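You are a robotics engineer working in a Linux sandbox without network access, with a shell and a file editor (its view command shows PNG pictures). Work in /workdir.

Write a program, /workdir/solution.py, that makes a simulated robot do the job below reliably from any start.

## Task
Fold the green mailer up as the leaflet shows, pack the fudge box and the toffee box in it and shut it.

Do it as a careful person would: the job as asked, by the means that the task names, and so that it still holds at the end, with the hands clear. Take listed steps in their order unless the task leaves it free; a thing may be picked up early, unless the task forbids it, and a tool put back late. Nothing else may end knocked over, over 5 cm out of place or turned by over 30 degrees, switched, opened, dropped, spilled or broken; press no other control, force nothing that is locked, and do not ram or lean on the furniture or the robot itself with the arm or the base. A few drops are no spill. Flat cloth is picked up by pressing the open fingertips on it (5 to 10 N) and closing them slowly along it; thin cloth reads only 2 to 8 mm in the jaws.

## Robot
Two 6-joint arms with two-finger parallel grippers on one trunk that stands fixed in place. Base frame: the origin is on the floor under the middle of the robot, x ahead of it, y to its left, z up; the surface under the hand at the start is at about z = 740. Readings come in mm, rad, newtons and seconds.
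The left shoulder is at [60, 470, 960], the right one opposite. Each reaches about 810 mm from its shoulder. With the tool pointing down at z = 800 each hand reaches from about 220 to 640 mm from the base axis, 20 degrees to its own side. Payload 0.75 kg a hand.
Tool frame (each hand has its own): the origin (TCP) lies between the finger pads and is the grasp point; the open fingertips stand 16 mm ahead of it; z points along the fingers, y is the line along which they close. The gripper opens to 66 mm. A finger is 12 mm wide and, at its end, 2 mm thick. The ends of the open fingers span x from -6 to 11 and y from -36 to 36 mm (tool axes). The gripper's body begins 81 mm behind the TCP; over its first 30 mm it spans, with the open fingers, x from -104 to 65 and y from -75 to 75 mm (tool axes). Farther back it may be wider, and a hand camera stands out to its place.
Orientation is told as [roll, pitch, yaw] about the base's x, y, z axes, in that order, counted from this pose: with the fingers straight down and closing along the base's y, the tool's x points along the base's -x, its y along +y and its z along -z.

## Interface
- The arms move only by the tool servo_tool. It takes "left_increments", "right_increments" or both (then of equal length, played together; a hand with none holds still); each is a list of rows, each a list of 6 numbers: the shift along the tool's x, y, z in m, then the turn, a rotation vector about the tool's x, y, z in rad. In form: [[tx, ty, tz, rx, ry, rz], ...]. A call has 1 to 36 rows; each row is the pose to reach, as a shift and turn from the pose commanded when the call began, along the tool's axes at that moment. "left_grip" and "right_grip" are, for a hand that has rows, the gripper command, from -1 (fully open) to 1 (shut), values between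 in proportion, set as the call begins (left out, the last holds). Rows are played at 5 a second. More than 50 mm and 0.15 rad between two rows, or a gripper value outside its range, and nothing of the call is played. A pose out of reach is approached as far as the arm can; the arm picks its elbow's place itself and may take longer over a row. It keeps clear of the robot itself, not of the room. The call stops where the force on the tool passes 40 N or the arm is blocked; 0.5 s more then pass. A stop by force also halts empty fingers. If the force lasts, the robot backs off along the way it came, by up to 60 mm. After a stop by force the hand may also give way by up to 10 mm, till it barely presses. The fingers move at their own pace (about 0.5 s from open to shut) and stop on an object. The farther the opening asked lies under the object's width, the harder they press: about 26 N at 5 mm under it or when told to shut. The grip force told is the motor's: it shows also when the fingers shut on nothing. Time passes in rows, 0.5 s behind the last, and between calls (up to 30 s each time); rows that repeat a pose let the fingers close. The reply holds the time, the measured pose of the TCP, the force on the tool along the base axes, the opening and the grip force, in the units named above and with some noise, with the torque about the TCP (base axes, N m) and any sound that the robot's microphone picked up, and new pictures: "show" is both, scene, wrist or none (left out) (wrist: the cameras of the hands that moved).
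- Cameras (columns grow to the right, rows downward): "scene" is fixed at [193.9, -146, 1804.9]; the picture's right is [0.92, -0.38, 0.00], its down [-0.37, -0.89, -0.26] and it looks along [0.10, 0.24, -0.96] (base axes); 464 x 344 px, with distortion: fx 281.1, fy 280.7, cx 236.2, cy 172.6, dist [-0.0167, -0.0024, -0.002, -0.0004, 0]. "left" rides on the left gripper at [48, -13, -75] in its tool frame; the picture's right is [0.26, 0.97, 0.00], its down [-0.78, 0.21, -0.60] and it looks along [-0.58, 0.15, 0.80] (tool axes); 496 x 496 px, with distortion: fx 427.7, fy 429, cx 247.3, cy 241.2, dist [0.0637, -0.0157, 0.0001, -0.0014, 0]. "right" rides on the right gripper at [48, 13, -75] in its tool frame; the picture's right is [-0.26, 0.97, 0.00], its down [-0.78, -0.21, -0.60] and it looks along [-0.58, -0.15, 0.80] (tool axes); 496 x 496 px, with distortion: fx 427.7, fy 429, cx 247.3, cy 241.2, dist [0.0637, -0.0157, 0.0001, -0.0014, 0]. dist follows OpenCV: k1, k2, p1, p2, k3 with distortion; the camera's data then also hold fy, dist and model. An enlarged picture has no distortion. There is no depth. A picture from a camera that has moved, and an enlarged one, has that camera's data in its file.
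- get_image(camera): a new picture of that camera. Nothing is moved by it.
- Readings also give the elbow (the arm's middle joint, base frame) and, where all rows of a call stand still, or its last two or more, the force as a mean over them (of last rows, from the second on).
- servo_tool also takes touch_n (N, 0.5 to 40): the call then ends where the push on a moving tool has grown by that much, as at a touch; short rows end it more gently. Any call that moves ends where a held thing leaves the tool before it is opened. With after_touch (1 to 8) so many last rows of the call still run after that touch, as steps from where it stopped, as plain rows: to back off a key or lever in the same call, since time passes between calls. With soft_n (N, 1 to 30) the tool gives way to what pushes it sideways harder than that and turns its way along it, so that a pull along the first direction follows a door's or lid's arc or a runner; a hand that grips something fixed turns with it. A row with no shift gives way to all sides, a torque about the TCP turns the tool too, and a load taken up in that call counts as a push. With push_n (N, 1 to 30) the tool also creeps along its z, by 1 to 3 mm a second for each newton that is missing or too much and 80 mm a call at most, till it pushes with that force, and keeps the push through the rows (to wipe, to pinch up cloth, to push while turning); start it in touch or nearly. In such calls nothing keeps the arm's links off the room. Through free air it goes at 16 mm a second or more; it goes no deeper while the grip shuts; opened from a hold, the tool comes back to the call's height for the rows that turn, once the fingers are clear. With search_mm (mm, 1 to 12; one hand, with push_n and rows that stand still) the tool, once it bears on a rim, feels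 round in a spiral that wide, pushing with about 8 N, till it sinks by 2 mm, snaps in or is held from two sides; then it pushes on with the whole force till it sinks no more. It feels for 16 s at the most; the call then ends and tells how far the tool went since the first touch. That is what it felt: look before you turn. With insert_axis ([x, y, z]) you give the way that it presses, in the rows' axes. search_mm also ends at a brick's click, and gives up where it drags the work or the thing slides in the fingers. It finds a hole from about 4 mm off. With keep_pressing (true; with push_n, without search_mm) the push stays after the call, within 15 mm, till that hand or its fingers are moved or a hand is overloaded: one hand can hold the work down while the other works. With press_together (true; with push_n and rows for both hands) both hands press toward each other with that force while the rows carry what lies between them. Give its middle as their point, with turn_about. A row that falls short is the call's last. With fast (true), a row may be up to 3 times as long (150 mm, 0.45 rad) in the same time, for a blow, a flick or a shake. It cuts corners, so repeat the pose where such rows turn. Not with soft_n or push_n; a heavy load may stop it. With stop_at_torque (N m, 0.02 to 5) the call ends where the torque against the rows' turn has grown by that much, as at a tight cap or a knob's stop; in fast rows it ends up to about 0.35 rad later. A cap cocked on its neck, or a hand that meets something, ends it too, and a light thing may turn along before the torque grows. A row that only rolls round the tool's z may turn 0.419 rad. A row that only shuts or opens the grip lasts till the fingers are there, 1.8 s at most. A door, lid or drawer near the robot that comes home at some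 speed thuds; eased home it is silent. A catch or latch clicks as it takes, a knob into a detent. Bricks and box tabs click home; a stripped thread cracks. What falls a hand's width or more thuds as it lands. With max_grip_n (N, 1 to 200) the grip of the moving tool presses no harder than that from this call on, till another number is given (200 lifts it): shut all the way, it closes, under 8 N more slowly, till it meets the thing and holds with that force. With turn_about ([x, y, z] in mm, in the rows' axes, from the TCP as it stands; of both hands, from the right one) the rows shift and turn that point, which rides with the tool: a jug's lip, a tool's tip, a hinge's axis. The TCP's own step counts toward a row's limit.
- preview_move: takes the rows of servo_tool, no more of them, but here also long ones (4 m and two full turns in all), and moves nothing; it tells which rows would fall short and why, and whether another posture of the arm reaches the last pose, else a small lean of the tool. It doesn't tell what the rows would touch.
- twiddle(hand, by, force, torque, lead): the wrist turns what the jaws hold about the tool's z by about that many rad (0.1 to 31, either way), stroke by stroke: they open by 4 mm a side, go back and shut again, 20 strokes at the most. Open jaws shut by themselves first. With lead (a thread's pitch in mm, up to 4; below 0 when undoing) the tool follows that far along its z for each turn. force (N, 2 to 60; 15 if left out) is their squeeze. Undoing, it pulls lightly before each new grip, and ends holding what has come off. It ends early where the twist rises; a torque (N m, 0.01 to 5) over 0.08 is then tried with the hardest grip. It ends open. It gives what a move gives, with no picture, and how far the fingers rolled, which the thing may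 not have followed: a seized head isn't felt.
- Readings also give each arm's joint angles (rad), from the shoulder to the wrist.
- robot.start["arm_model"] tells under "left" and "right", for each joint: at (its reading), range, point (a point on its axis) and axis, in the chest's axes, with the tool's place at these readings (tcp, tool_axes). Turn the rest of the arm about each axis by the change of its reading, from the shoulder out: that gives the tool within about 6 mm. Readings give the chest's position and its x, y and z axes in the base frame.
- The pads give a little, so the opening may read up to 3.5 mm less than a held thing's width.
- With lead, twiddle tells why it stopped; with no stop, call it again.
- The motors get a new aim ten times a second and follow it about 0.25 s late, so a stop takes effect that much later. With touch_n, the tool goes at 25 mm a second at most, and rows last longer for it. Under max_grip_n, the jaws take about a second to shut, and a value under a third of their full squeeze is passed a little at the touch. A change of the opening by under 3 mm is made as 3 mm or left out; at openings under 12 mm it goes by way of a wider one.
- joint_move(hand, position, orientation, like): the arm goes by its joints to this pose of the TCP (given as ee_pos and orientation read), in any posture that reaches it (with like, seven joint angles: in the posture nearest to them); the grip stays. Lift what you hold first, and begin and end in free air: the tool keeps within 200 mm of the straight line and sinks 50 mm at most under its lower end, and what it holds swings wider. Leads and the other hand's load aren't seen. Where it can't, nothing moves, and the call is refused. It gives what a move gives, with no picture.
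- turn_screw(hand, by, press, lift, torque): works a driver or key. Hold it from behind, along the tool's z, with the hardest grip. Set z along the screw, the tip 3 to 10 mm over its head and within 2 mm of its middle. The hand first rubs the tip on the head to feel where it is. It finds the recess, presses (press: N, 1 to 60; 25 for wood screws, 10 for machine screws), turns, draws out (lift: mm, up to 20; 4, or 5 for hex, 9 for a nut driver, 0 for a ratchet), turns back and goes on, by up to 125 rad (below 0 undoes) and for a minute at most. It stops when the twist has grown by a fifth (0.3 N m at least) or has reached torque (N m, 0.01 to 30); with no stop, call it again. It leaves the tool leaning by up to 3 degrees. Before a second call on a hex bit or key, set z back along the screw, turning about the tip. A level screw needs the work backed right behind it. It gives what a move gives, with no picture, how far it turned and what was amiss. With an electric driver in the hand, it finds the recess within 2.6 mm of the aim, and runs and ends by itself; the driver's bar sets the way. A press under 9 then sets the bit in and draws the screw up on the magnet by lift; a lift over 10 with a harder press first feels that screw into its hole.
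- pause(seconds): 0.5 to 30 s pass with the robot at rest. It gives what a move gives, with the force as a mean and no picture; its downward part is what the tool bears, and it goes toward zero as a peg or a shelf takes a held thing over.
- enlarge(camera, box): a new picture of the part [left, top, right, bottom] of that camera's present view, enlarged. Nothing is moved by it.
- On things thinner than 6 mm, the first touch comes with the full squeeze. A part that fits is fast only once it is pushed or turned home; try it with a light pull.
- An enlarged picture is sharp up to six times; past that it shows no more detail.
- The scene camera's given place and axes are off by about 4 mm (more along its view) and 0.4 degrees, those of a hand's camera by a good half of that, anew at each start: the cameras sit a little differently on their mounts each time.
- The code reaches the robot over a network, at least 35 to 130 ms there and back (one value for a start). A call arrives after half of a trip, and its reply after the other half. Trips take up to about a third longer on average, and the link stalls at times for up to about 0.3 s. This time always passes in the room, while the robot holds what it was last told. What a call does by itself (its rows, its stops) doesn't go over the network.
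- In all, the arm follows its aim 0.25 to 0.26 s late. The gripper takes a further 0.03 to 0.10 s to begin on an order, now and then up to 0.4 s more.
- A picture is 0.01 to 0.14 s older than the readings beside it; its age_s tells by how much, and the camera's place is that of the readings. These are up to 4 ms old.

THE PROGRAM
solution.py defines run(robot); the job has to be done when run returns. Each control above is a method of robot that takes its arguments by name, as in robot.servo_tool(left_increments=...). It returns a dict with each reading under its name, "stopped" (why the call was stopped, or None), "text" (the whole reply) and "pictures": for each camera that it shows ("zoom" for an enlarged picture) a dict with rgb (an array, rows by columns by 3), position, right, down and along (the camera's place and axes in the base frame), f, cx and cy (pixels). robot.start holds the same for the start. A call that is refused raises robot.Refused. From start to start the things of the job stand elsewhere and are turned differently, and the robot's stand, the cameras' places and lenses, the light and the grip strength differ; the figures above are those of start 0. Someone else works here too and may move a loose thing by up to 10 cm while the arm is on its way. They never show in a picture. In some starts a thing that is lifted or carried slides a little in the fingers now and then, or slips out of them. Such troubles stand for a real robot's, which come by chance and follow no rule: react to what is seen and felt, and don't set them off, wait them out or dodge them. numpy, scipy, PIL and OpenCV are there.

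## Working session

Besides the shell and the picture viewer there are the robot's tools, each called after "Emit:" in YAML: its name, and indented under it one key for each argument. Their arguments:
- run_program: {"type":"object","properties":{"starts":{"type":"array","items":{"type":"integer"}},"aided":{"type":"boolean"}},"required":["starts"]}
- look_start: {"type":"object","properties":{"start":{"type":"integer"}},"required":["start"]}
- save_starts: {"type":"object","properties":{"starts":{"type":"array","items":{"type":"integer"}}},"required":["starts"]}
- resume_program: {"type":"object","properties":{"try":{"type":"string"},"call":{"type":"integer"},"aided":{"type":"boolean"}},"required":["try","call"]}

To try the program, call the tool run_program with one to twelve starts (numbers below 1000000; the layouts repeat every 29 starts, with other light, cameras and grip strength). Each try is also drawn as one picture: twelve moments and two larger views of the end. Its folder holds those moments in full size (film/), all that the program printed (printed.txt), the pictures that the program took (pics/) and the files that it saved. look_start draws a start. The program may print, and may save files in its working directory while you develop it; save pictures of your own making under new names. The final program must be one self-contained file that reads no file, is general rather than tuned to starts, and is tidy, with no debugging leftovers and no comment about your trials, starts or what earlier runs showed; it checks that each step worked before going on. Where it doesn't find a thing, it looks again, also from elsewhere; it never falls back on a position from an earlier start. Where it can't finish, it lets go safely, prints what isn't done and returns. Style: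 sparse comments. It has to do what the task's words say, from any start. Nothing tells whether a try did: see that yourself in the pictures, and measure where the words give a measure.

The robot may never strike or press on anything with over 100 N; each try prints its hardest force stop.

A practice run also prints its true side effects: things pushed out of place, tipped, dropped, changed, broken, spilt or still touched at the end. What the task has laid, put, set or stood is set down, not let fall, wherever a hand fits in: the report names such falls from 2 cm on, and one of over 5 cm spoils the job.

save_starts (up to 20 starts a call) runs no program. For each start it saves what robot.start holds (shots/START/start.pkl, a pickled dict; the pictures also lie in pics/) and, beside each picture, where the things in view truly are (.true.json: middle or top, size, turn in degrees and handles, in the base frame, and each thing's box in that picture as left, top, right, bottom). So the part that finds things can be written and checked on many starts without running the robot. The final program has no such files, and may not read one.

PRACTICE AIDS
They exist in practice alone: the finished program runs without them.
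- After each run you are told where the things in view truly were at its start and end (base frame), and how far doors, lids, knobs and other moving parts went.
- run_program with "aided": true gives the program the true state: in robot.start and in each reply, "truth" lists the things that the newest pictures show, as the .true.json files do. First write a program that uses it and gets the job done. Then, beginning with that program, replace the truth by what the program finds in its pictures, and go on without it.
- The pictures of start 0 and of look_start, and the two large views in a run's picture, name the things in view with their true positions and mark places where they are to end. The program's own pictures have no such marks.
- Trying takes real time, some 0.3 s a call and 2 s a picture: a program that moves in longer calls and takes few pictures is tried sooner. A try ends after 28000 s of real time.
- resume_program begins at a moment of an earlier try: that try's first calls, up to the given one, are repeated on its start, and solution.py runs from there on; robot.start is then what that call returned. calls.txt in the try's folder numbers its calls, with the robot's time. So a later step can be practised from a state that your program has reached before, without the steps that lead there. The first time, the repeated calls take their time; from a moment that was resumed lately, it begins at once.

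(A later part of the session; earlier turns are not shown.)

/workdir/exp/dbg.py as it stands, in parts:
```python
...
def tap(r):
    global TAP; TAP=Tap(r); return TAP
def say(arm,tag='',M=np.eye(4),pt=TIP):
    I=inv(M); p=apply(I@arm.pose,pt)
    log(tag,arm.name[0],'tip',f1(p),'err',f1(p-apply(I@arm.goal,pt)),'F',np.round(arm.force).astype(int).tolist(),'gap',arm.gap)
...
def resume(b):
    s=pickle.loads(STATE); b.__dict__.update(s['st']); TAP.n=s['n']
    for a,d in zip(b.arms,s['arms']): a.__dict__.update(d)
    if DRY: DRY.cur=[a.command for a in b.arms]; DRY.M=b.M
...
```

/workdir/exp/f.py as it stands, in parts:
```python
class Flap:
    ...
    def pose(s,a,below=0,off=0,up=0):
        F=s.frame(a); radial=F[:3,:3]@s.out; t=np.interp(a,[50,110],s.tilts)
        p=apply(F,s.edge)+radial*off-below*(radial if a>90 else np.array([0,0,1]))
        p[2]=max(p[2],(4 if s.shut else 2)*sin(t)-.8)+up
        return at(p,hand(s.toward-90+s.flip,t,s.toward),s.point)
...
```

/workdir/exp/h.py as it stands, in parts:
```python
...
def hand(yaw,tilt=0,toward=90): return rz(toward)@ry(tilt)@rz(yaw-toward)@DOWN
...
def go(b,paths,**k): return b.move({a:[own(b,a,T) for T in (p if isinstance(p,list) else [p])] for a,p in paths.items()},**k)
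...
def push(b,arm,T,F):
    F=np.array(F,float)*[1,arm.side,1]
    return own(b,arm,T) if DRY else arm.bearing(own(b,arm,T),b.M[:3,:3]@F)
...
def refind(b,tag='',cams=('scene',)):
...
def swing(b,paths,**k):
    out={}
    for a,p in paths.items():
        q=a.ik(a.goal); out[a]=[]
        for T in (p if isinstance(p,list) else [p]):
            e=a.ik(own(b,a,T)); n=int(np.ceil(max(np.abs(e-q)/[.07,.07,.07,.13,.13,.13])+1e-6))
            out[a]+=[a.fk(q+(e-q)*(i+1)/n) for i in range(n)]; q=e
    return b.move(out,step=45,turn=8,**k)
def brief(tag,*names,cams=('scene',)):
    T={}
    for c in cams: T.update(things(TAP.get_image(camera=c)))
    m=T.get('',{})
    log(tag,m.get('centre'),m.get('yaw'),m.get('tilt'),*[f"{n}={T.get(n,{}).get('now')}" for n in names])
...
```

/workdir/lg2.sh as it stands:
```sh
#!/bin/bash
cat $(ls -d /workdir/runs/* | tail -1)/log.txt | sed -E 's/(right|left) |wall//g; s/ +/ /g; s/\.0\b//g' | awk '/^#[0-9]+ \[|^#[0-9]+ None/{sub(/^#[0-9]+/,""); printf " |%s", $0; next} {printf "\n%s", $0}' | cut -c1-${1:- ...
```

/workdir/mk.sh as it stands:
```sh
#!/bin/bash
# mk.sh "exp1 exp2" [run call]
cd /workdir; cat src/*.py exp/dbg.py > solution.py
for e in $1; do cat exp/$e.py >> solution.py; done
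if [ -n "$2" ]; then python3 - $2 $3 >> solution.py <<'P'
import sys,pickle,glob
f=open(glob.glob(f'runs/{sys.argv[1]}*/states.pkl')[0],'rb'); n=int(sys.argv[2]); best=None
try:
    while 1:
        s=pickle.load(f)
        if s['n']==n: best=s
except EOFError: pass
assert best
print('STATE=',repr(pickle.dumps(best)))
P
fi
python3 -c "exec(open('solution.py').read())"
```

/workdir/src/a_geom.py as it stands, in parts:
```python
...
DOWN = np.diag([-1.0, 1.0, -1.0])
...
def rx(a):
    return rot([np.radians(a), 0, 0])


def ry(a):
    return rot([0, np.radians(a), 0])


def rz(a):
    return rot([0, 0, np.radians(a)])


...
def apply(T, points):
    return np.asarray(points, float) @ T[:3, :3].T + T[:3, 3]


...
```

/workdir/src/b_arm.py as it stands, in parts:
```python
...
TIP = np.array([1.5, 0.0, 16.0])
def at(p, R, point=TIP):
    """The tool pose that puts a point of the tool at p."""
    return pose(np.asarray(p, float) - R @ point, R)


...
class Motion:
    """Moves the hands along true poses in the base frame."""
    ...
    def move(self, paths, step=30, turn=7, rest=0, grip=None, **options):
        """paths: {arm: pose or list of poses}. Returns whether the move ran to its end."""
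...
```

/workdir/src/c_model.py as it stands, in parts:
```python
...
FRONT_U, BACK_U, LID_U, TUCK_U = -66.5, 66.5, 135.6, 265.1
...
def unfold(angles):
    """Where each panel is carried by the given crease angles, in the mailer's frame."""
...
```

Emit:
resume_program:
  try: "056_start16"
  call: 527
  aided: true

```text
start 16: the program ran to its end; ended at 748 s after 37 calls; force stops 0; side effects: none; picture: runs/057_start16/film.png
truly, at the start (base frame, mm): green mailer middle [292.0, -4.0, 741.0], turned -86.0 degrees; fudge box middle [381.0, 320.0, 751.0], turned -11.0 degrees; green mailer inside top [296.0, -3.0, 743.0], turned -86.0 degrees; toffee box middle [325.0, -384.0, 750.0], turned -127.0 degrees; green mailer left outer wall middle [283.0, 139.0, 741.0], turned to 0.0 degrees (shut 90.0, open 0.0); green mailer left back ear middle [383.0, 137.0, 741.0], turned to 0.0 degrees (shut 90.0, open 0.0); green mailer left wall top middle [280.0, 177.0, 741.0], turned to 0.0 degrees (shut 90.0, open 0.0); green mailer left inner wall middle [278.0, 214.0, 741.0], turned to 0.0 degrees (shut 90.0, open 0.0); green mailer left front ear middle [184.0, 125.0, 741.0], turned to -0.0 degrees (shut 90.0, open 0.0); green mailer back wall middle [392.0, 3.0, 741.0], turned to -0.0 degrees (shut 90.0, open 0.0); green mailer left lid wing middle [485.0, 131.0, 741.0], turned to 0.0 degrees (shut 90.0, open 0.0); green mailer right wall top middle [303.0, -184.0, 741.0], turned to 0.0 degrees (shut 90.0, open 0.0); green mailer right outer wall middle [300.0, -146.0, 741.0], turned to 0.0 degrees (shut 90.0, open 0.0); green mailer right inner wall middle [305.0, -221.0, 741.0], turned to 0.0 degrees (shut 90.0, open 0.0); green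 mailer right back ear middle [399.0, -132.0, 741.0], turned to 0.0 degrees (shut 90.0, open 0.0); green mailer right front ear middle [200.0, -145.0, 741.0], turned to -0.0 degrees (shut 90.0, open 0.0)
truly, at the end (base frame, mm): green mailer left wall top middle [398.0, 114.0, 811.0], turned to 81.4 degrees (shut 90.0, open 0.0); green mailer lid middle [388.0, 10.0, 808.0], turned to 90.9 degrees (shut 90.0, open 0.0); green mailer left front ear middle [361.0, 118.0, 775.0], turned to 89.6 degrees (shut 90.0, open 0.0); green mailer front wall middle [321.0, 16.0, 776.0], turned to 89.2 degrees (shut 90.0, open 0.0); green mailer tuck flap middle [324.0, 16.0, 775.0], turned to 88.7 degrees (shut 90.0, open 0.0); green mailer left lid wing middle [397.0, 107.0, 782.0], turned to 89.2 degrees (shut 90.0, open 0.0); green mailer left inner wall middle [397.0, 111.0, 778.0], turned to 98.0 degrees (shut 90.0, open 0.0); green mailer left outer wall middle [398.0, 118.0, 776.0], turned to 89.7 degrees (shut 90.0, open 0.0); green mailer right wall top middle [377.0, -95.0, 810.0], turned to 93.8 degrees (shut 90.0, open 0.0); green mailer right outer wall middle [377.0, -98.0, 776.0], turned to 89.6 degrees (shut 90.0, open 0.0); green mailer right lid wing middle [378.0, -87.0, 782.0], turned to 89.2 degrees (shut 90.0, open 0.0); mailer leaflet middle [776.0, 75.0, 873.0], turned -70.0 degrees
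truly, parts that move: green mailer left outer wall turns from 90 (shut) to 0 (open) degrees: 0 at the start, 0 to 89.7 on the way, 89.7 at the end; green mailer left back ear turns from 90 (shut) to 0 (open) degrees: 0 at the start, 0 to 89.6 on the way, 89.6 at the end; green mailer left wall top turns from 90 (shut) to 0 (open) degrees: 0 at the start, 0 to 81.4 on the way, 81.4 at the end; green mailer left inner wall turns from 90 (shut) to 0 (open) degrees: 0 at the start, 0 to 98.1 on the way, 98 at the end; green mailer left front ear turns from 90 (shut) to 0 (open) degrees: -0 at the start, -0 to 89.6 on the way, 89.6 at the end; green mailer back wall turns from 90 (shut) to 0 (open) degrees: -0 at the start, -0 to 91.1 on the way, 91.1 at the end; green mailer left lid wing turns from 90 (shut) to 0 (open) degrees: 0 at the start, 0 to 89.2 on the way, 89.2 at the end; green mailer right wall top turns from 90 (shut) to 0 (open) degrees: 0 at the start, 0 to 94.9 on the way, 93.8 at the end
```

```bash
cd /workdir; ./lg2.sh 250 | sed -E 's/ lid wing=/ w/g; s/tuck flap/tk/'
```

```text
#529 ([379, 9, 741], -3, 0) F 89 B - lid 38 tk 79 |L fe 90 be 90 w -,-,98 wg 88 |R fe 90 be - w 90,94,86 wg 88
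#529 M [378.5, 9.4] -3
#532 on l tip [-15.4, 50.4, 146.6] err [-0.2, 0.4, 1.1] F [-7, 6, 2] gap 65.5 | [379, 9, 741] -93 0 lid=39.1 tk=79.7 back =91.1 front =89.4 w87.8 w87.6
#535 43.8,98 want [-18.5, 50, 132] l tip [-20.1, 51.5, 130.7] err [-2, -1.1, 3.8] F [6, -5, -2] gap 57.8 | [379, 10, 741] -93 0 lid=48.8 tk=95.9 back =91.1 front =89.4 w88.3 w88.3
#538 54,112 want [-23.7, 50, 114.5] l tip [-22.6, 52.9, 111.4] err [-1.5, -2, 3.4] F [6, -5, 0] gap 50.1 | [385, 10, 741] -95 0 lid=59.9 tk=104.9 back =90.9 front =89.4 w88.5 w88.5
#541 62,112 want [-29, 50, 101.6] l tip [-25.7, 53.5, 98.1] err [-0.6, -2, 2.2] F [1, 0, 4] gap 50.2 | [387, 10, 741] -95 0 lid=67.1 tk=104.4 back =90.9 front =89.5 w88.7 w88.7
#544 69,112 want [-32.1, 50, 89.8] l tip [-28.1, 54, 86.8] err [-0.5, -1.8, 1.8] F [0, -2, 5] gap 50.2 | [387, 10, 741] -96 0 lid=73.5 tk=102.9 back =91.1 front =89.5 w88.8 w88.8
#546 MARK t 738.1
#547 turned l tip [-40, 52.1, 89.4] err [0.8, 0.4, 2.8] F [-6, 4, 4] gap 50.9 | [387, 10, 741] -96 0 lid=77.7 tk=99.5 back =91.1 front =89.5 w88.9 w88.9
#550 B73 l tip [-48.2, 54.1, 83.6] err [0.5, -0.6, 2.1] F [-4, 3, 4] gap 65.8 | [387, 10, 741] -96 0 lid=82.4 tk=96.4 back =91.1 front =89.5 w89 wNone
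#553 B81 l tip [-50.3, 53.5, 74.8] err [1.1, -1.2, 2.4] F [-6, 3, 4] gap 65.8 | [387, 10, 741] -96 0 lid=88.7 tk=91 back =91.1 front =89.2 w89.1 wNone
#556 B90 l tip [-48.4, 51.8, 70.9] err [4.2, -3, 11.1] F [-2, 1, 12] gap 65.8 | [387, 10, 741] -96 0 lid=90.9 tk=88.7 back =91.1 front =89.2 w89.2 w89.2
#559 B93 l tip [-48.1, 50.3, 70.2] err [4.5, -4.6, 14.7] F [-1, -1, 15] gap 65.8 | [387, 10, 741] -96 0 lid=90.9 tk=88.7 back =91.1 front =89.2 w89.2 w89.2
#561 MARK t 744.6
#564 released ([387, 10, 741], -6, 0) F 89 B - lid 91 tk 89 |L fe 90 be 90 w 90,81,98 wg 89 |R fe - be - w 90,94,86 wg -
#564 M [387.4, 9.9] -5.5
#564 MARK t 748.2
```

```bash
cd /workdir
cat > exp/x23.py <<'E'
def run(robot):
    b=Motion(tap(robot)); L,R=b.arms; resume(b)
    def see(tag): brief(tag,'lid','tuck flap','back wall','front wall','left lid wing','right lid wing',cams=('scene','left'))
    b.move({L:L.pose},grip=-1,rest=2); see('open'); b.move({L:L.goal@pose([0,0,-90])}); see('away'); TAP.pause(seconds=20); refind(b,'20s')
    swing(b,{L:at([-35,10,160],hand(-90,15,90))},grip=1); T=at([-35,10,71],hand(-90,15,90)); go(b,{L:T},step=8); see('down'); b.move({L:push(b,L,T,[0,0,-8])},rest=2); say(L,'',b.M); see('pressed')
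    go(b,{L:[T,at([-35,60,170],hand(-90,15,90))]}); see('free')
    for k in range(3): TAP.pause(seconds=30); see('wait')
E
./mk.sh "h f g k x23" 057 546
```

```text
(no output)
```

Emit:
resume_program:
  try: "057_start16"
  call: 546
  aided: true

```text
start 16: the program ran to its end; ended at 866 s after 27 calls; force stops 0; side effects: none; picture: runs/058_start16/film.png
truly, at the start (base frame, mm): green mailer middle [292.0, -4.0, 741.0], turned -86.0 degrees; fudge box middle [381.0, 320.0, 751.0], turned -11.0 degrees; green mailer inside top [296.0, -3.0, 743.0], turned -86.0 degrees; toffee box middle [325.0, -384.0, 750.0], turned -127.0 degrees; green mailer left outer wall middle [283.0, 139.0, 741.0], turned to 0.0 degrees (shut 90.0, open 0.0); green mailer left back ear middle [383.0, 137.0, 741.0], turned to 0.0 degrees (shut 90.0, open 0.0); green mailer left wall top middle [280.0, 177.0, 741.0], turned to 0.0 degrees (shut 90.0, open 0.0); green mailer left inner wall middle [278.0, 214.0, 741.0], turned to 0.0 degrees (shut 90.0, open 0.0); green mailer left front ear middle [184.0, 125.0, 741.0], turned to -0.0 degrees (shut 90.0, open 0.0); green mailer back wall middle [392.0, 3.0, 741.0], turned to -0.0 degrees (shut 90.0, open 0.0); green mailer left lid wing middle [485.0, 131.0, 741.0], turned to 0.0 degrees (shut 90.0, open 0.0); green mailer right wall top middle [303.0, -184.0, 741.0], turned to 0.0 degrees (shut 90.0, open 0.0); green mailer right outer wall middle [300.0, -146.0, 741.0], turned to 0.0 degrees (shut 90.0, open 0.0); green mailer right inner wall middle [305.0, -221.0, 741.0], turned to 0.0 degrees (shut 90.0, open 0.0); green mailer right back ear middle [399.0, -132.0, 741.0], turned to 0.0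 degrees (shut 90.0, open 0.0); green mailer right front ear middle [200.0, -145.0, 741.0], turned to -0.0 degrees (shut 90.0, open 0.0)
truly, at the end (base frame, mm): green mailer middle [428.0, 8.0, 741.0], turned -99.0 degrees; fudge box middle [412.0, 31.0, 754.0], turned -98.0 degrees; green mailer tuck flap middle [381.0, 16.0, 890.0], turned to 79.2 degrees (shut 90.0, open 0.0); green mailer left lid wing middle [446.0, 105.0, 842.0], turned to 87.9 degrees (shut 90.0, open 0.0); green mailer lid middle [450.0, 5.0, 859.0], turned to 41.8 degrees (shut 90.0, open 0.0); green mailer front wall middle [362.0, 19.0, 776.0], turned to 89.4 degrees (shut 90.0, open 0.0); green mailer right lid wing middle [415.0, -89.0, 842.0], turned to 87.9 degrees (shut 90.0, open 0.0); green mailer right wall top middle [411.0, -95.0, 810.0], turned to 93.8 degrees (shut 90.0, open 0.0); green mailer right outer wall middle [411.0, -99.0, 776.0], turned to 89.6 degrees (shut 90.0, open 0.0); mailer leaflet middle [776.0, 75.0, 873.0], turned -70.0 degrees
truly, parts that move: green mailer left outer wall turns from 90 (shut) to 0 (open) degrees: 0 at the start, 0 to 89.7 on the way, 89.7 at the end; green mailer left back ear turns from 90 (shut) to 0 (open) degrees: 0 at the start, 0 to 0 on the way, 0 at the end; green mailer left wall top turns from 90 (shut) to 0 (open) degrees: 0 at the start, 0 to 81.4 on the way, 81.4 at the end; green mailer left inner wall turns from 90 (shut) to 0 (open) degrees: 0 at the start, 0 to 98 on the way, 98 at the end; green mailer left front ear turns from 90 (shut) to 0 (open) degrees: -0 at the start, -0 to 89.6 on the way, 89.6 at the end; green mailer back wall turns from 90 (shut) to 0 (open) degrees: -0 at the start, -0 to 91.1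 on the way, 90.3 at the end; green mailer left lid wing turns from 90 (shut) to 0 (open) degrees: 0 at the start, 0 to 88.8 on the way, 87.9 at the end; green mailer right wall top turns from 90 (shut) to 0 (open) degrees: 0 at the start, 0 to 93.8 on the way, 93.8 at the end
```

```bash
cd /workdir; ./lg2.sh 250 | sed -E 's/ lid wing=/ w/g; s/tuck flap/tk/'
```

```text
#549 open [388, 10, 741] -96 0 lid=70.2 tk=102.7 back =91 front =89.3 w88.7 w88.7
#552 away [385, 14, 741] -94 0 lid=41.9 tk=79.1 back =91.1 front =89.4 w88 w87.9
#554 20s ([385, 14, 741], -4, 0) F 89 B 91 lid 42 tk 79 |L fe 90 be - w 90,81,98 wg 88 |R fe - be - w 90,94,- wg 88
#554 M [385, 14] -4.3
#558 down [425, 9, 741] -99 0 lid=65.1 tk=91.4 back =90.3 front =89.4 w88.6 w88.6
#559 l tip [-38, 13.8, 61.4] err [0.8, -1.1, 1.4] F [0, -1, 4] gap 0
#561 pressed [427, 9, 741] -99 0 lid=64.9 tk=90.9 back =None front =89.4 wNone w88.6
#564 free [428, 8, 741] -99 0 lid=41.8 tk=79.2 back =None front =89.4 wNone w87.9
#567 wait [428, 8, 741] -99 0 lid=41.8 tk=79.2 back =None front =89.4 w87.9 w87.9
#570 wait [428, 8, 741] -99 0 lid=41.8 tk=79.2 back =None front =89.4 w87.9 w87.9
#573 wait [428, 8, 741] -99 0 lid=41.8 tk=79.2 back =None front =89.4 w87.9 w87.9
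```

```bash
cd /workdir; cat > exp/x23.py <<'E'
def run(robot):
    b=Motion(tap(robot)); L,R=b.arms; resume(b); arm=L
    def see(tag): brief(tag,'lid','tuck flap','back wall','front wall',cams=('scene','left'))
    def B(l,nrm,g,r=48): return at(apply(unfold({'back':90.5,'lid':l})['lid'],[TUCK_U-r,50,0]),ry(-nrm)@rx(42-90)@rz(90)@DOWN,TIP-[0,g/2,0])
    b.move({arm:push(b,arm,B(70,8,48),[-2,0,-6])},step=6,turn=5)
    go(b,{arm:B(76,0,66)},grip=-1,step=6,turn=5)
    for l in (81,84,87,89,92):
        go(b,{arm:B(l,0,66)},step=5,rest=1); see(f'at{l}'); go(b,{arm:B(l-7,0,66)},step=5,rest=3); see('  up')
    b.move({L:pose([0,60,90])@L.goal})
    for k in range(3): TAP.pause(seconds=30); see('wait')
E
./mk.sh "h f g k x23" 057 546
```

```text
(no output)
```

Emit:
resume_program:
  try: "057_start16"
  call: 546
  aided: true

```text
start 16: the program ran to its end; ended at 850 s after 42 calls; force stops 0; side effects: none; picture: runs/059_start16/film.png
truly, at the start (base frame, mm): green mailer middle [292.0, -4.0, 741.0], turned -86.0 degrees; fudge box middle [381.0, 320.0, 751.0], turned -11.0 degrees; green mailer inside top [296.0, -3.0, 743.0], turned -86.0 degrees; toffee box middle [325.0, -384.0, 750.0], turned -127.0 degrees; green mailer left outer wall middle [283.0, 139.0, 741.0], turned to 0.0 degrees (shut 90.0, open 0.0); green mailer left back ear middle [383.0, 137.0, 741.0], turned to 0.0 degrees (shut 90.0, open 0.0); green mailer left wall top middle [280.0, 177.0, 741.0], turned to 0.0 degrees (shut 90.0, open 0.0); green mailer left inner wall middle [278.0, 214.0, 741.0], turned to 0.0 degrees (shut 90.0, open 0.0); green mailer left front ear middle [184.0, 125.0, 741.0], turned to -0.0 degrees (shut 90.0, open 0.0); green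 mailer back wall middle [392.0, 3.0, 741.0], turned to -0.0 degrees (shut 90.0, open 0.0); green mailer left lid wing middle [485.0, 131.0, 741.0], turned to 0.0 degrees (shut 90.0, open 0.0); green mailer right wall top middle [303.0, -184.0, 741.0], turned to 0.0 degrees (shut 90.0, open 0.0); green mailer right outer wall middle [300.0, -146.0, 741.0], turned to 0.0 degrees (shut 90.0, open 0.0); green mailer right inner wall middle [305.0, -221.0, 741.0], turned to 0.0 degrees (shut 90.0, open 0.0); green mailer right back ear middle [399.0, -132.0, 741.0], turned to 0.0 degrees (shut 90.0, open 0.0); green mailer right front ear middle [200.0, -145.0, 741.0], turned to -0.0 degrees (shut 90.0, open 0.0)
truly, at the end (base frame, mm): green mailer middle [387.0, 10.0, 741.0], turned -96.0 degrees; green mailer left wall top middle [398.0, 114.0, 811.0], turned to 81.4 degrees (shut 90.0, open 0.0); green mailer left front ear middle [361.0, 118.0, 775.0], turned to 89.6 degrees (shut 90.0, open 0.0); green mailer left lid wing middle [397.0, 107.0, 782.0], turned to 89.2 degrees (shut 90.0, open 0.0); green mailer left inner wall middle [397.0, 111.0, 778.0], turned to 98.0 degrees (shut 90.0, open 0.0); green mailer right wall top middle [377.0, -95.0, 810.0], turned to 93.8 degrees (shut 90.0, open 0.0); green mailer left outer wall middle [398.0, 118.0, 776.0], turned to 89.7 degrees (shut 90.0, open 0.0); green mailer right outer wall middle [377.0, -98.0, 776.0], turned to 89.6 degrees (shut 90.0, open 0.0); green mailer lid middle [388.0, 10.0, 808.0], turned to 90.9 degrees (shut 90.0, open 0.0); green mailer right lid wing middle [378.0, -87.0, 782.0], turned to 89.1 degrees (shut 90.0, open 0.0); green mailer front wall middle [321.0, 16.0, 776.0], turned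 to 89.2 degrees (shut 90.0, open 0.0); green mailer tuck flap middle [324.0, 16.0, 775.0], turned to 88.7 degrees (shut 90.0, open 0.0)
truly, parts that move: green mailer left outer wall turns from 90 (shut) to 0 (open) degrees: 0 at the start, 0 to 89.7 on the way, 89.7 at the end; green mailer left back ear turns from 90 (shut) to 0 (open) degrees: 0 at the start, 0 to 0 on the way, 0 at the end; green mailer left wall top turns from 90 (shut) to 0 (open) degrees: 0 at the start, 0 to 81.4 on the way, 81.4 at the end; green mailer left inner wall turns from 90 (shut) to 0 (open) degrees: 0 at the start, 0 to 98 on the way, 98 at the end; green mailer left front ear turns from 90 (shut) to 0 (open) degrees: -0 at the start, -0 to 89.6 on the way, 89.6 at the end; green mailer back wall turns from 90 (shut) to 0 (open) degrees: -0 at the start, -0 to 91.1 on the way, 91.1 at the end; green mailer left lid wing turns from 90 (shut) to 0 (open) degrees: 0 at the start, 0 to 89.2 on the way, 89.2 at the end; green mailer right wall top turns from 90 (shut) to 0 (open) degrees: 0 at the start, 0 to 93.8 on the way, 93.8 at the end
```

```bash
cd /workdir; ./lg2.sh 250 | sed -E 's/ lid wing=/ w/g; s/tuck flap/tk/'
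```

```text
#551 at81 [387, 10, 741] -96 0 lid=81.5 tk=97.1 back =91.1 front =89.5
#554 up None None None lid=82.2 tk=96.5 back =None front =89.5
#557 at84 None None None lid=85.1 tk=94.3 back =None front =89.5
#560 up None None None lid=85.4 tk=94 back =None front =89.5
#563 at87 None None None lid=86.7 tk=92.9 back =None front =89.4
#566 up None None None lid=87.6 tk=92 back =None front =89.3
#569 at89 None None None lid=89.1 tk=90.6 back =None front =89.2
#572 up None None None lid=89.3 tk=90.4 back =None front =89.2
#575 at92 None None None lid=90.8 tk=88.9 back =None front =89.2
#578 up None None None lid=90.9 tk=88.7 back =None front =89.2
#582 wait [387, 10, 741] -96 0 lid=90.9 tk=88.7 back =None front =89.2
#585 wait [387, 10, 741] -96 0 lid=90.9 tk=88.7 back =None front =89.2
#588 wait [387, 10, 741] -96 0 lid=90.9 tk=88.7 back =None front =89.2
```

```bash
cd /workdir
cat exp/flat0.py exp/cal0.py; cat exp/x17.py | head -30; grep -n -i "lid" runs/048_start16/log.txt | head -8 | cut -c1-200
```

```text
HALF=[(327.3,0),(327.3,72),(325.8,79.7),(321.4,86.1),(315,90.5),(307.3,92),(265.1,92),(265.1,97.5),(257.9,97.5),(236.9,156.4),(192.5,156.4),(177.8,147),(163.6,136.4),(153,126.7),(144.5,116.6),(139.4,106.7),(137.4,97.5),(135,97.5),(135,105.3),(133,105.3),(130.6,142),(117.2,166.9),(73.2,166.9),(69.6,163.4),(69.6,105.3),(67.3,105.3),(67.8,112),(67.8,177.6),(63.7,177.6),(60.7,250.5),(-60.7,250.5),(-63.7,177.6),(-67.8,177.6),(-67.8,112),(-67.3,105.3),(-69.6,105.3),(-69.6,163.4),(-73.2,166.9),(-117.2,166.9),(-130.6,142),(-133,105.3),(-135.3,105.3),(-135.3,11),(-127.5,7.8),(-124.3,0)]
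def blank_sdf(k=2):
    m=np.zeros((700*k,700*k),np.uint8)
    def fill(P,c): cv2.fillPoly(m,[np.round(((np.array(P)+[250,350])[:,::-1]*k)*16).astype(np.int32)],c,shift=4)
    fill(HALF+[(u,-v) for u,v in HALF[::-1]],1)
    for a in (1,-1):
        for b in (1,-1): fill([(21.4*a,99.4*b),(48.4*a,99.4*b),(48.4*a,103.6*b),(21.4*a,103.6*b)],0)
    d=cv2.distanceTransform(1-m,cv2.DIST_L2,0)-cv2.distanceTransform(m,cv2.DIST_L2,0)
    return (d-0.5*np.sign(d)+0.5)/k
def rays(p,uv):
    uv=np.asarray(uv,float).reshape(-1,2)
    K=np.array([[p['f'],0,p['cx']],[0,p.get('fy',p['f']),p['cy']],[0,0,1]])
    xy=cv2.undistortPoints(uv[:,None],K,np.asarray(p.get('dist',np.zeros(5)),float))[:,0]
    return np.c_[xy,np.ones(len(xy))]
def camT(p):
    U,_,V=np.linalg.svd(np.stack([p['right'],p['down'],p['along']],1)); return pose(p['position'],U@V)
from scipy.ndimage import map_coordinates
from scipy.optimize import least_squares
SDF=blank_sdf()
def edge_rays(p,most=500):
    im=cv2.GaussianBlur(p['rgb'],(0,0),0.8).astype(float); s=im.sum(2)+20
    g=(im[...,1]-im[...,0])/s; G=(g>0.04).astype(np.uint8)
    wood=((im[...,0]-im[...,2])/s>0.05)&(g<0)
    e=(G>0)&(cv2.erode(G,np.ones((3,3)))==0)&(cv2.dilate(wood.astype(np.uint8),np.ones((5,5)))>0)
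    y,x=np.nonzero(e); k=max(1,len(x)//most)
    return rays(p,np.c_[x,y][::k])
def flat_res(C,r,sc):
    d=r@C[:3,:3].T; P=C[:3,3]+d*((2.2-C[2,3])/d[:,2])[:,None]
    f=map_coordinates(SDF,[(P[:,0]+250)*2,(P[:,1]+350)*2],order=1,mode='nearest')+0.3
    return np.sign(f)*np.sqrt(np.log1p((f/sc)**2))*sc
exec_flat=1
def calibrate0(b,M):
    V=[]
    for p,R in (([0,150,110],DOWN),([90,200,90],rz(50)@DOWN),([20,170,100],rx(-40)@DOWN),([120,140,120],rz(-60)@rx(-10)@DOWN),([-20,190,100],rz(15)@rx(-35)@ry(20)@DOWN),([160,130,130],ry(-15)@DOWN)):
        T=pose(p,R); S=np.diag([1,-1,1,1.])
        b.move({b.left:M@T,b.right:M@S@T@S},step=40,turn=8,rest=1,show='wrist')
        for i,a in enumerate(b.arms):
            pic=b.reply['pictures'][a.name]; V.append((i,a.joints,inv(a.reading)@camT(pic),edge_rays(pic,250)))
    sig=np.r_[10,10,3,[1,1,1,2,2,4,2,2,2,.3,.3,.3]*2]
    def res(z,sc):
        I=inv(M@pose([z[0],z[1],0],rz(z[2]))); out=[z/sig*sc*.7]
        for i,q,X,e in V:
            y=z[3+12*i:15+12*i]
            out.append(flat_res(I@b.arms[i].fk(q+np.radians(y[:6]))@X@pose(y[6:9],rot(np.radians(y[9:]))),e,sc))
        return np.concatenate(out)
    z=np.zeros(27)
    for sc in (15,6,2,1): o=least_squares(res,z,args=(sc,),max_nfev=25,x_scale=sig); z=o.x
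    log('cal',f1(z[:3]),f1(z[3:15]),f1(z[15:]),round(np.median(np.abs(o.fun)),2))
    for i,a in enumerate(b.arms):
        y=z[3+12*i:15+12*i]; a.offsets=np.radians(y[:6]); a.mount=pose(y[6:9],rot(np.radians(y[9:]))); a.goal=a.pose
    return M@pose([z[0],z[1],0],rz(z[2]))
def run(robot):
    b=Motion(tap(robot)); L,R=b.arms; resume(b); expect(back=83,front=84,left_back_ear=86,left_front_ear=87,right_back_ear=89,right_front_ear=89,right_top=70,right_inner=110,right_outer=90)
    n='right'; seen=[f'{n} outer wall',f'{n} wall top',f'{n} inner wall']
    def see(tag): say(R,tag,b.M); brief('',*seen,'back wall','front wall',cams=(n,))
    unhold(b,L,120); swing(b,{L:[at([0,140,150],hand(90,10,90)),at([-10,140,150],hand(-90,40,90))]},grip=-1); go(b,{L:at([-12,0,85],hand(-90,48,100))})
    zoom(b,'left',[35,-101,5],30); zoom(b,'left',[35,-104,70],40); see('pinch')
    go(b,{R:MIRROR@inv(b.M)@R.goal@MIRROR},grip=1,rest=4,max_grip_n=200); zoom(b,'left',[35,-101,5],30); see('hard')
    b.move({R:R.goal},grip=-.3,rest=2); TAP.pause(seconds=3); zoom(b,'left',[35,-101,5],30); see('open')
2:#283 l-15 ([400.0, 6.0, 741.0], -2.0, 0) F 88 B 84 lid -11 tk 0 |L fe 88 be 86 w 0,-,0 wg 10 |R fe - be - w 90,81,98 wg 0
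4:#286 l-35 ([400.0, 6.0, 741.0], -2.0, 0) F 88 B 84 lid -31 tk 0 |L fe 88 be 86 w 0,-,0 wg 10 |R fe - be - w 90,81,- wg 0
6:#289 l-55 ([400.0, 6.0, 741.0], -2.0, 0) F 88 B 84 lid -49 tk 0 |L fe 88 be 86 w 0,-,0 wg 10 |R fe - be - w 90,81,- wg 0
7:#292 free ([400.0, 6.0, 741.0], -2.0, 0) F 88 B 87 lid -23 tk 0 |L fe 88 be 86 w 0,-,0 wg 10 |R fe - be - w 90,81,98 wg 0
12:#300  ([401.0, 7.0, 741.0], -2.0, 0) F 88 B 87 lid -22 tk - |L fe 88 be 86 w 0,0,0 wg 10 |R fe - be - w 90,81,98 wg 0
17:#310 P1 ([400.0, 4.0, 741.0], -3.0, 0) F 88 B 88 lid -22 tk - |L fe 88 be 86 w 0,-1,7 wg 10 |R fe - be - w 90,81,98 wg 0
21:#318 P2 ([400.0, 4.0, 741.0], -3.0, 0) F 88 B 88 lid -22 tk - |L fe 88 be 86 w 1,1,44 wg 10 |R fe - be - w 90,81,98 wg 0
30:#334 free ([400.0, 4.0, 741.0], -3.0, 0) F 88 B 88 lid -22 tk - |L fe 88 be 86 w 39,-2,33 wg 10 |R fe - be - w 90,81,98 wg 0
```

```bash
cd /workdir; python3 - <<'E'
import cv2,numpy as np,glob
ims=[cv2.resize(cv2.imread(glob.glob(f'shots/{s}/pics/*scene.png')[0]),(300,222),interpolation=cv2.INTER_AREA) for s in range(0,25)]
cv2.imwrite('pics/z.png',np.vstack([np.hstack(ims[i:i+5]) for i in range(0,25,5)]))
E
```

```text
(no output)
```

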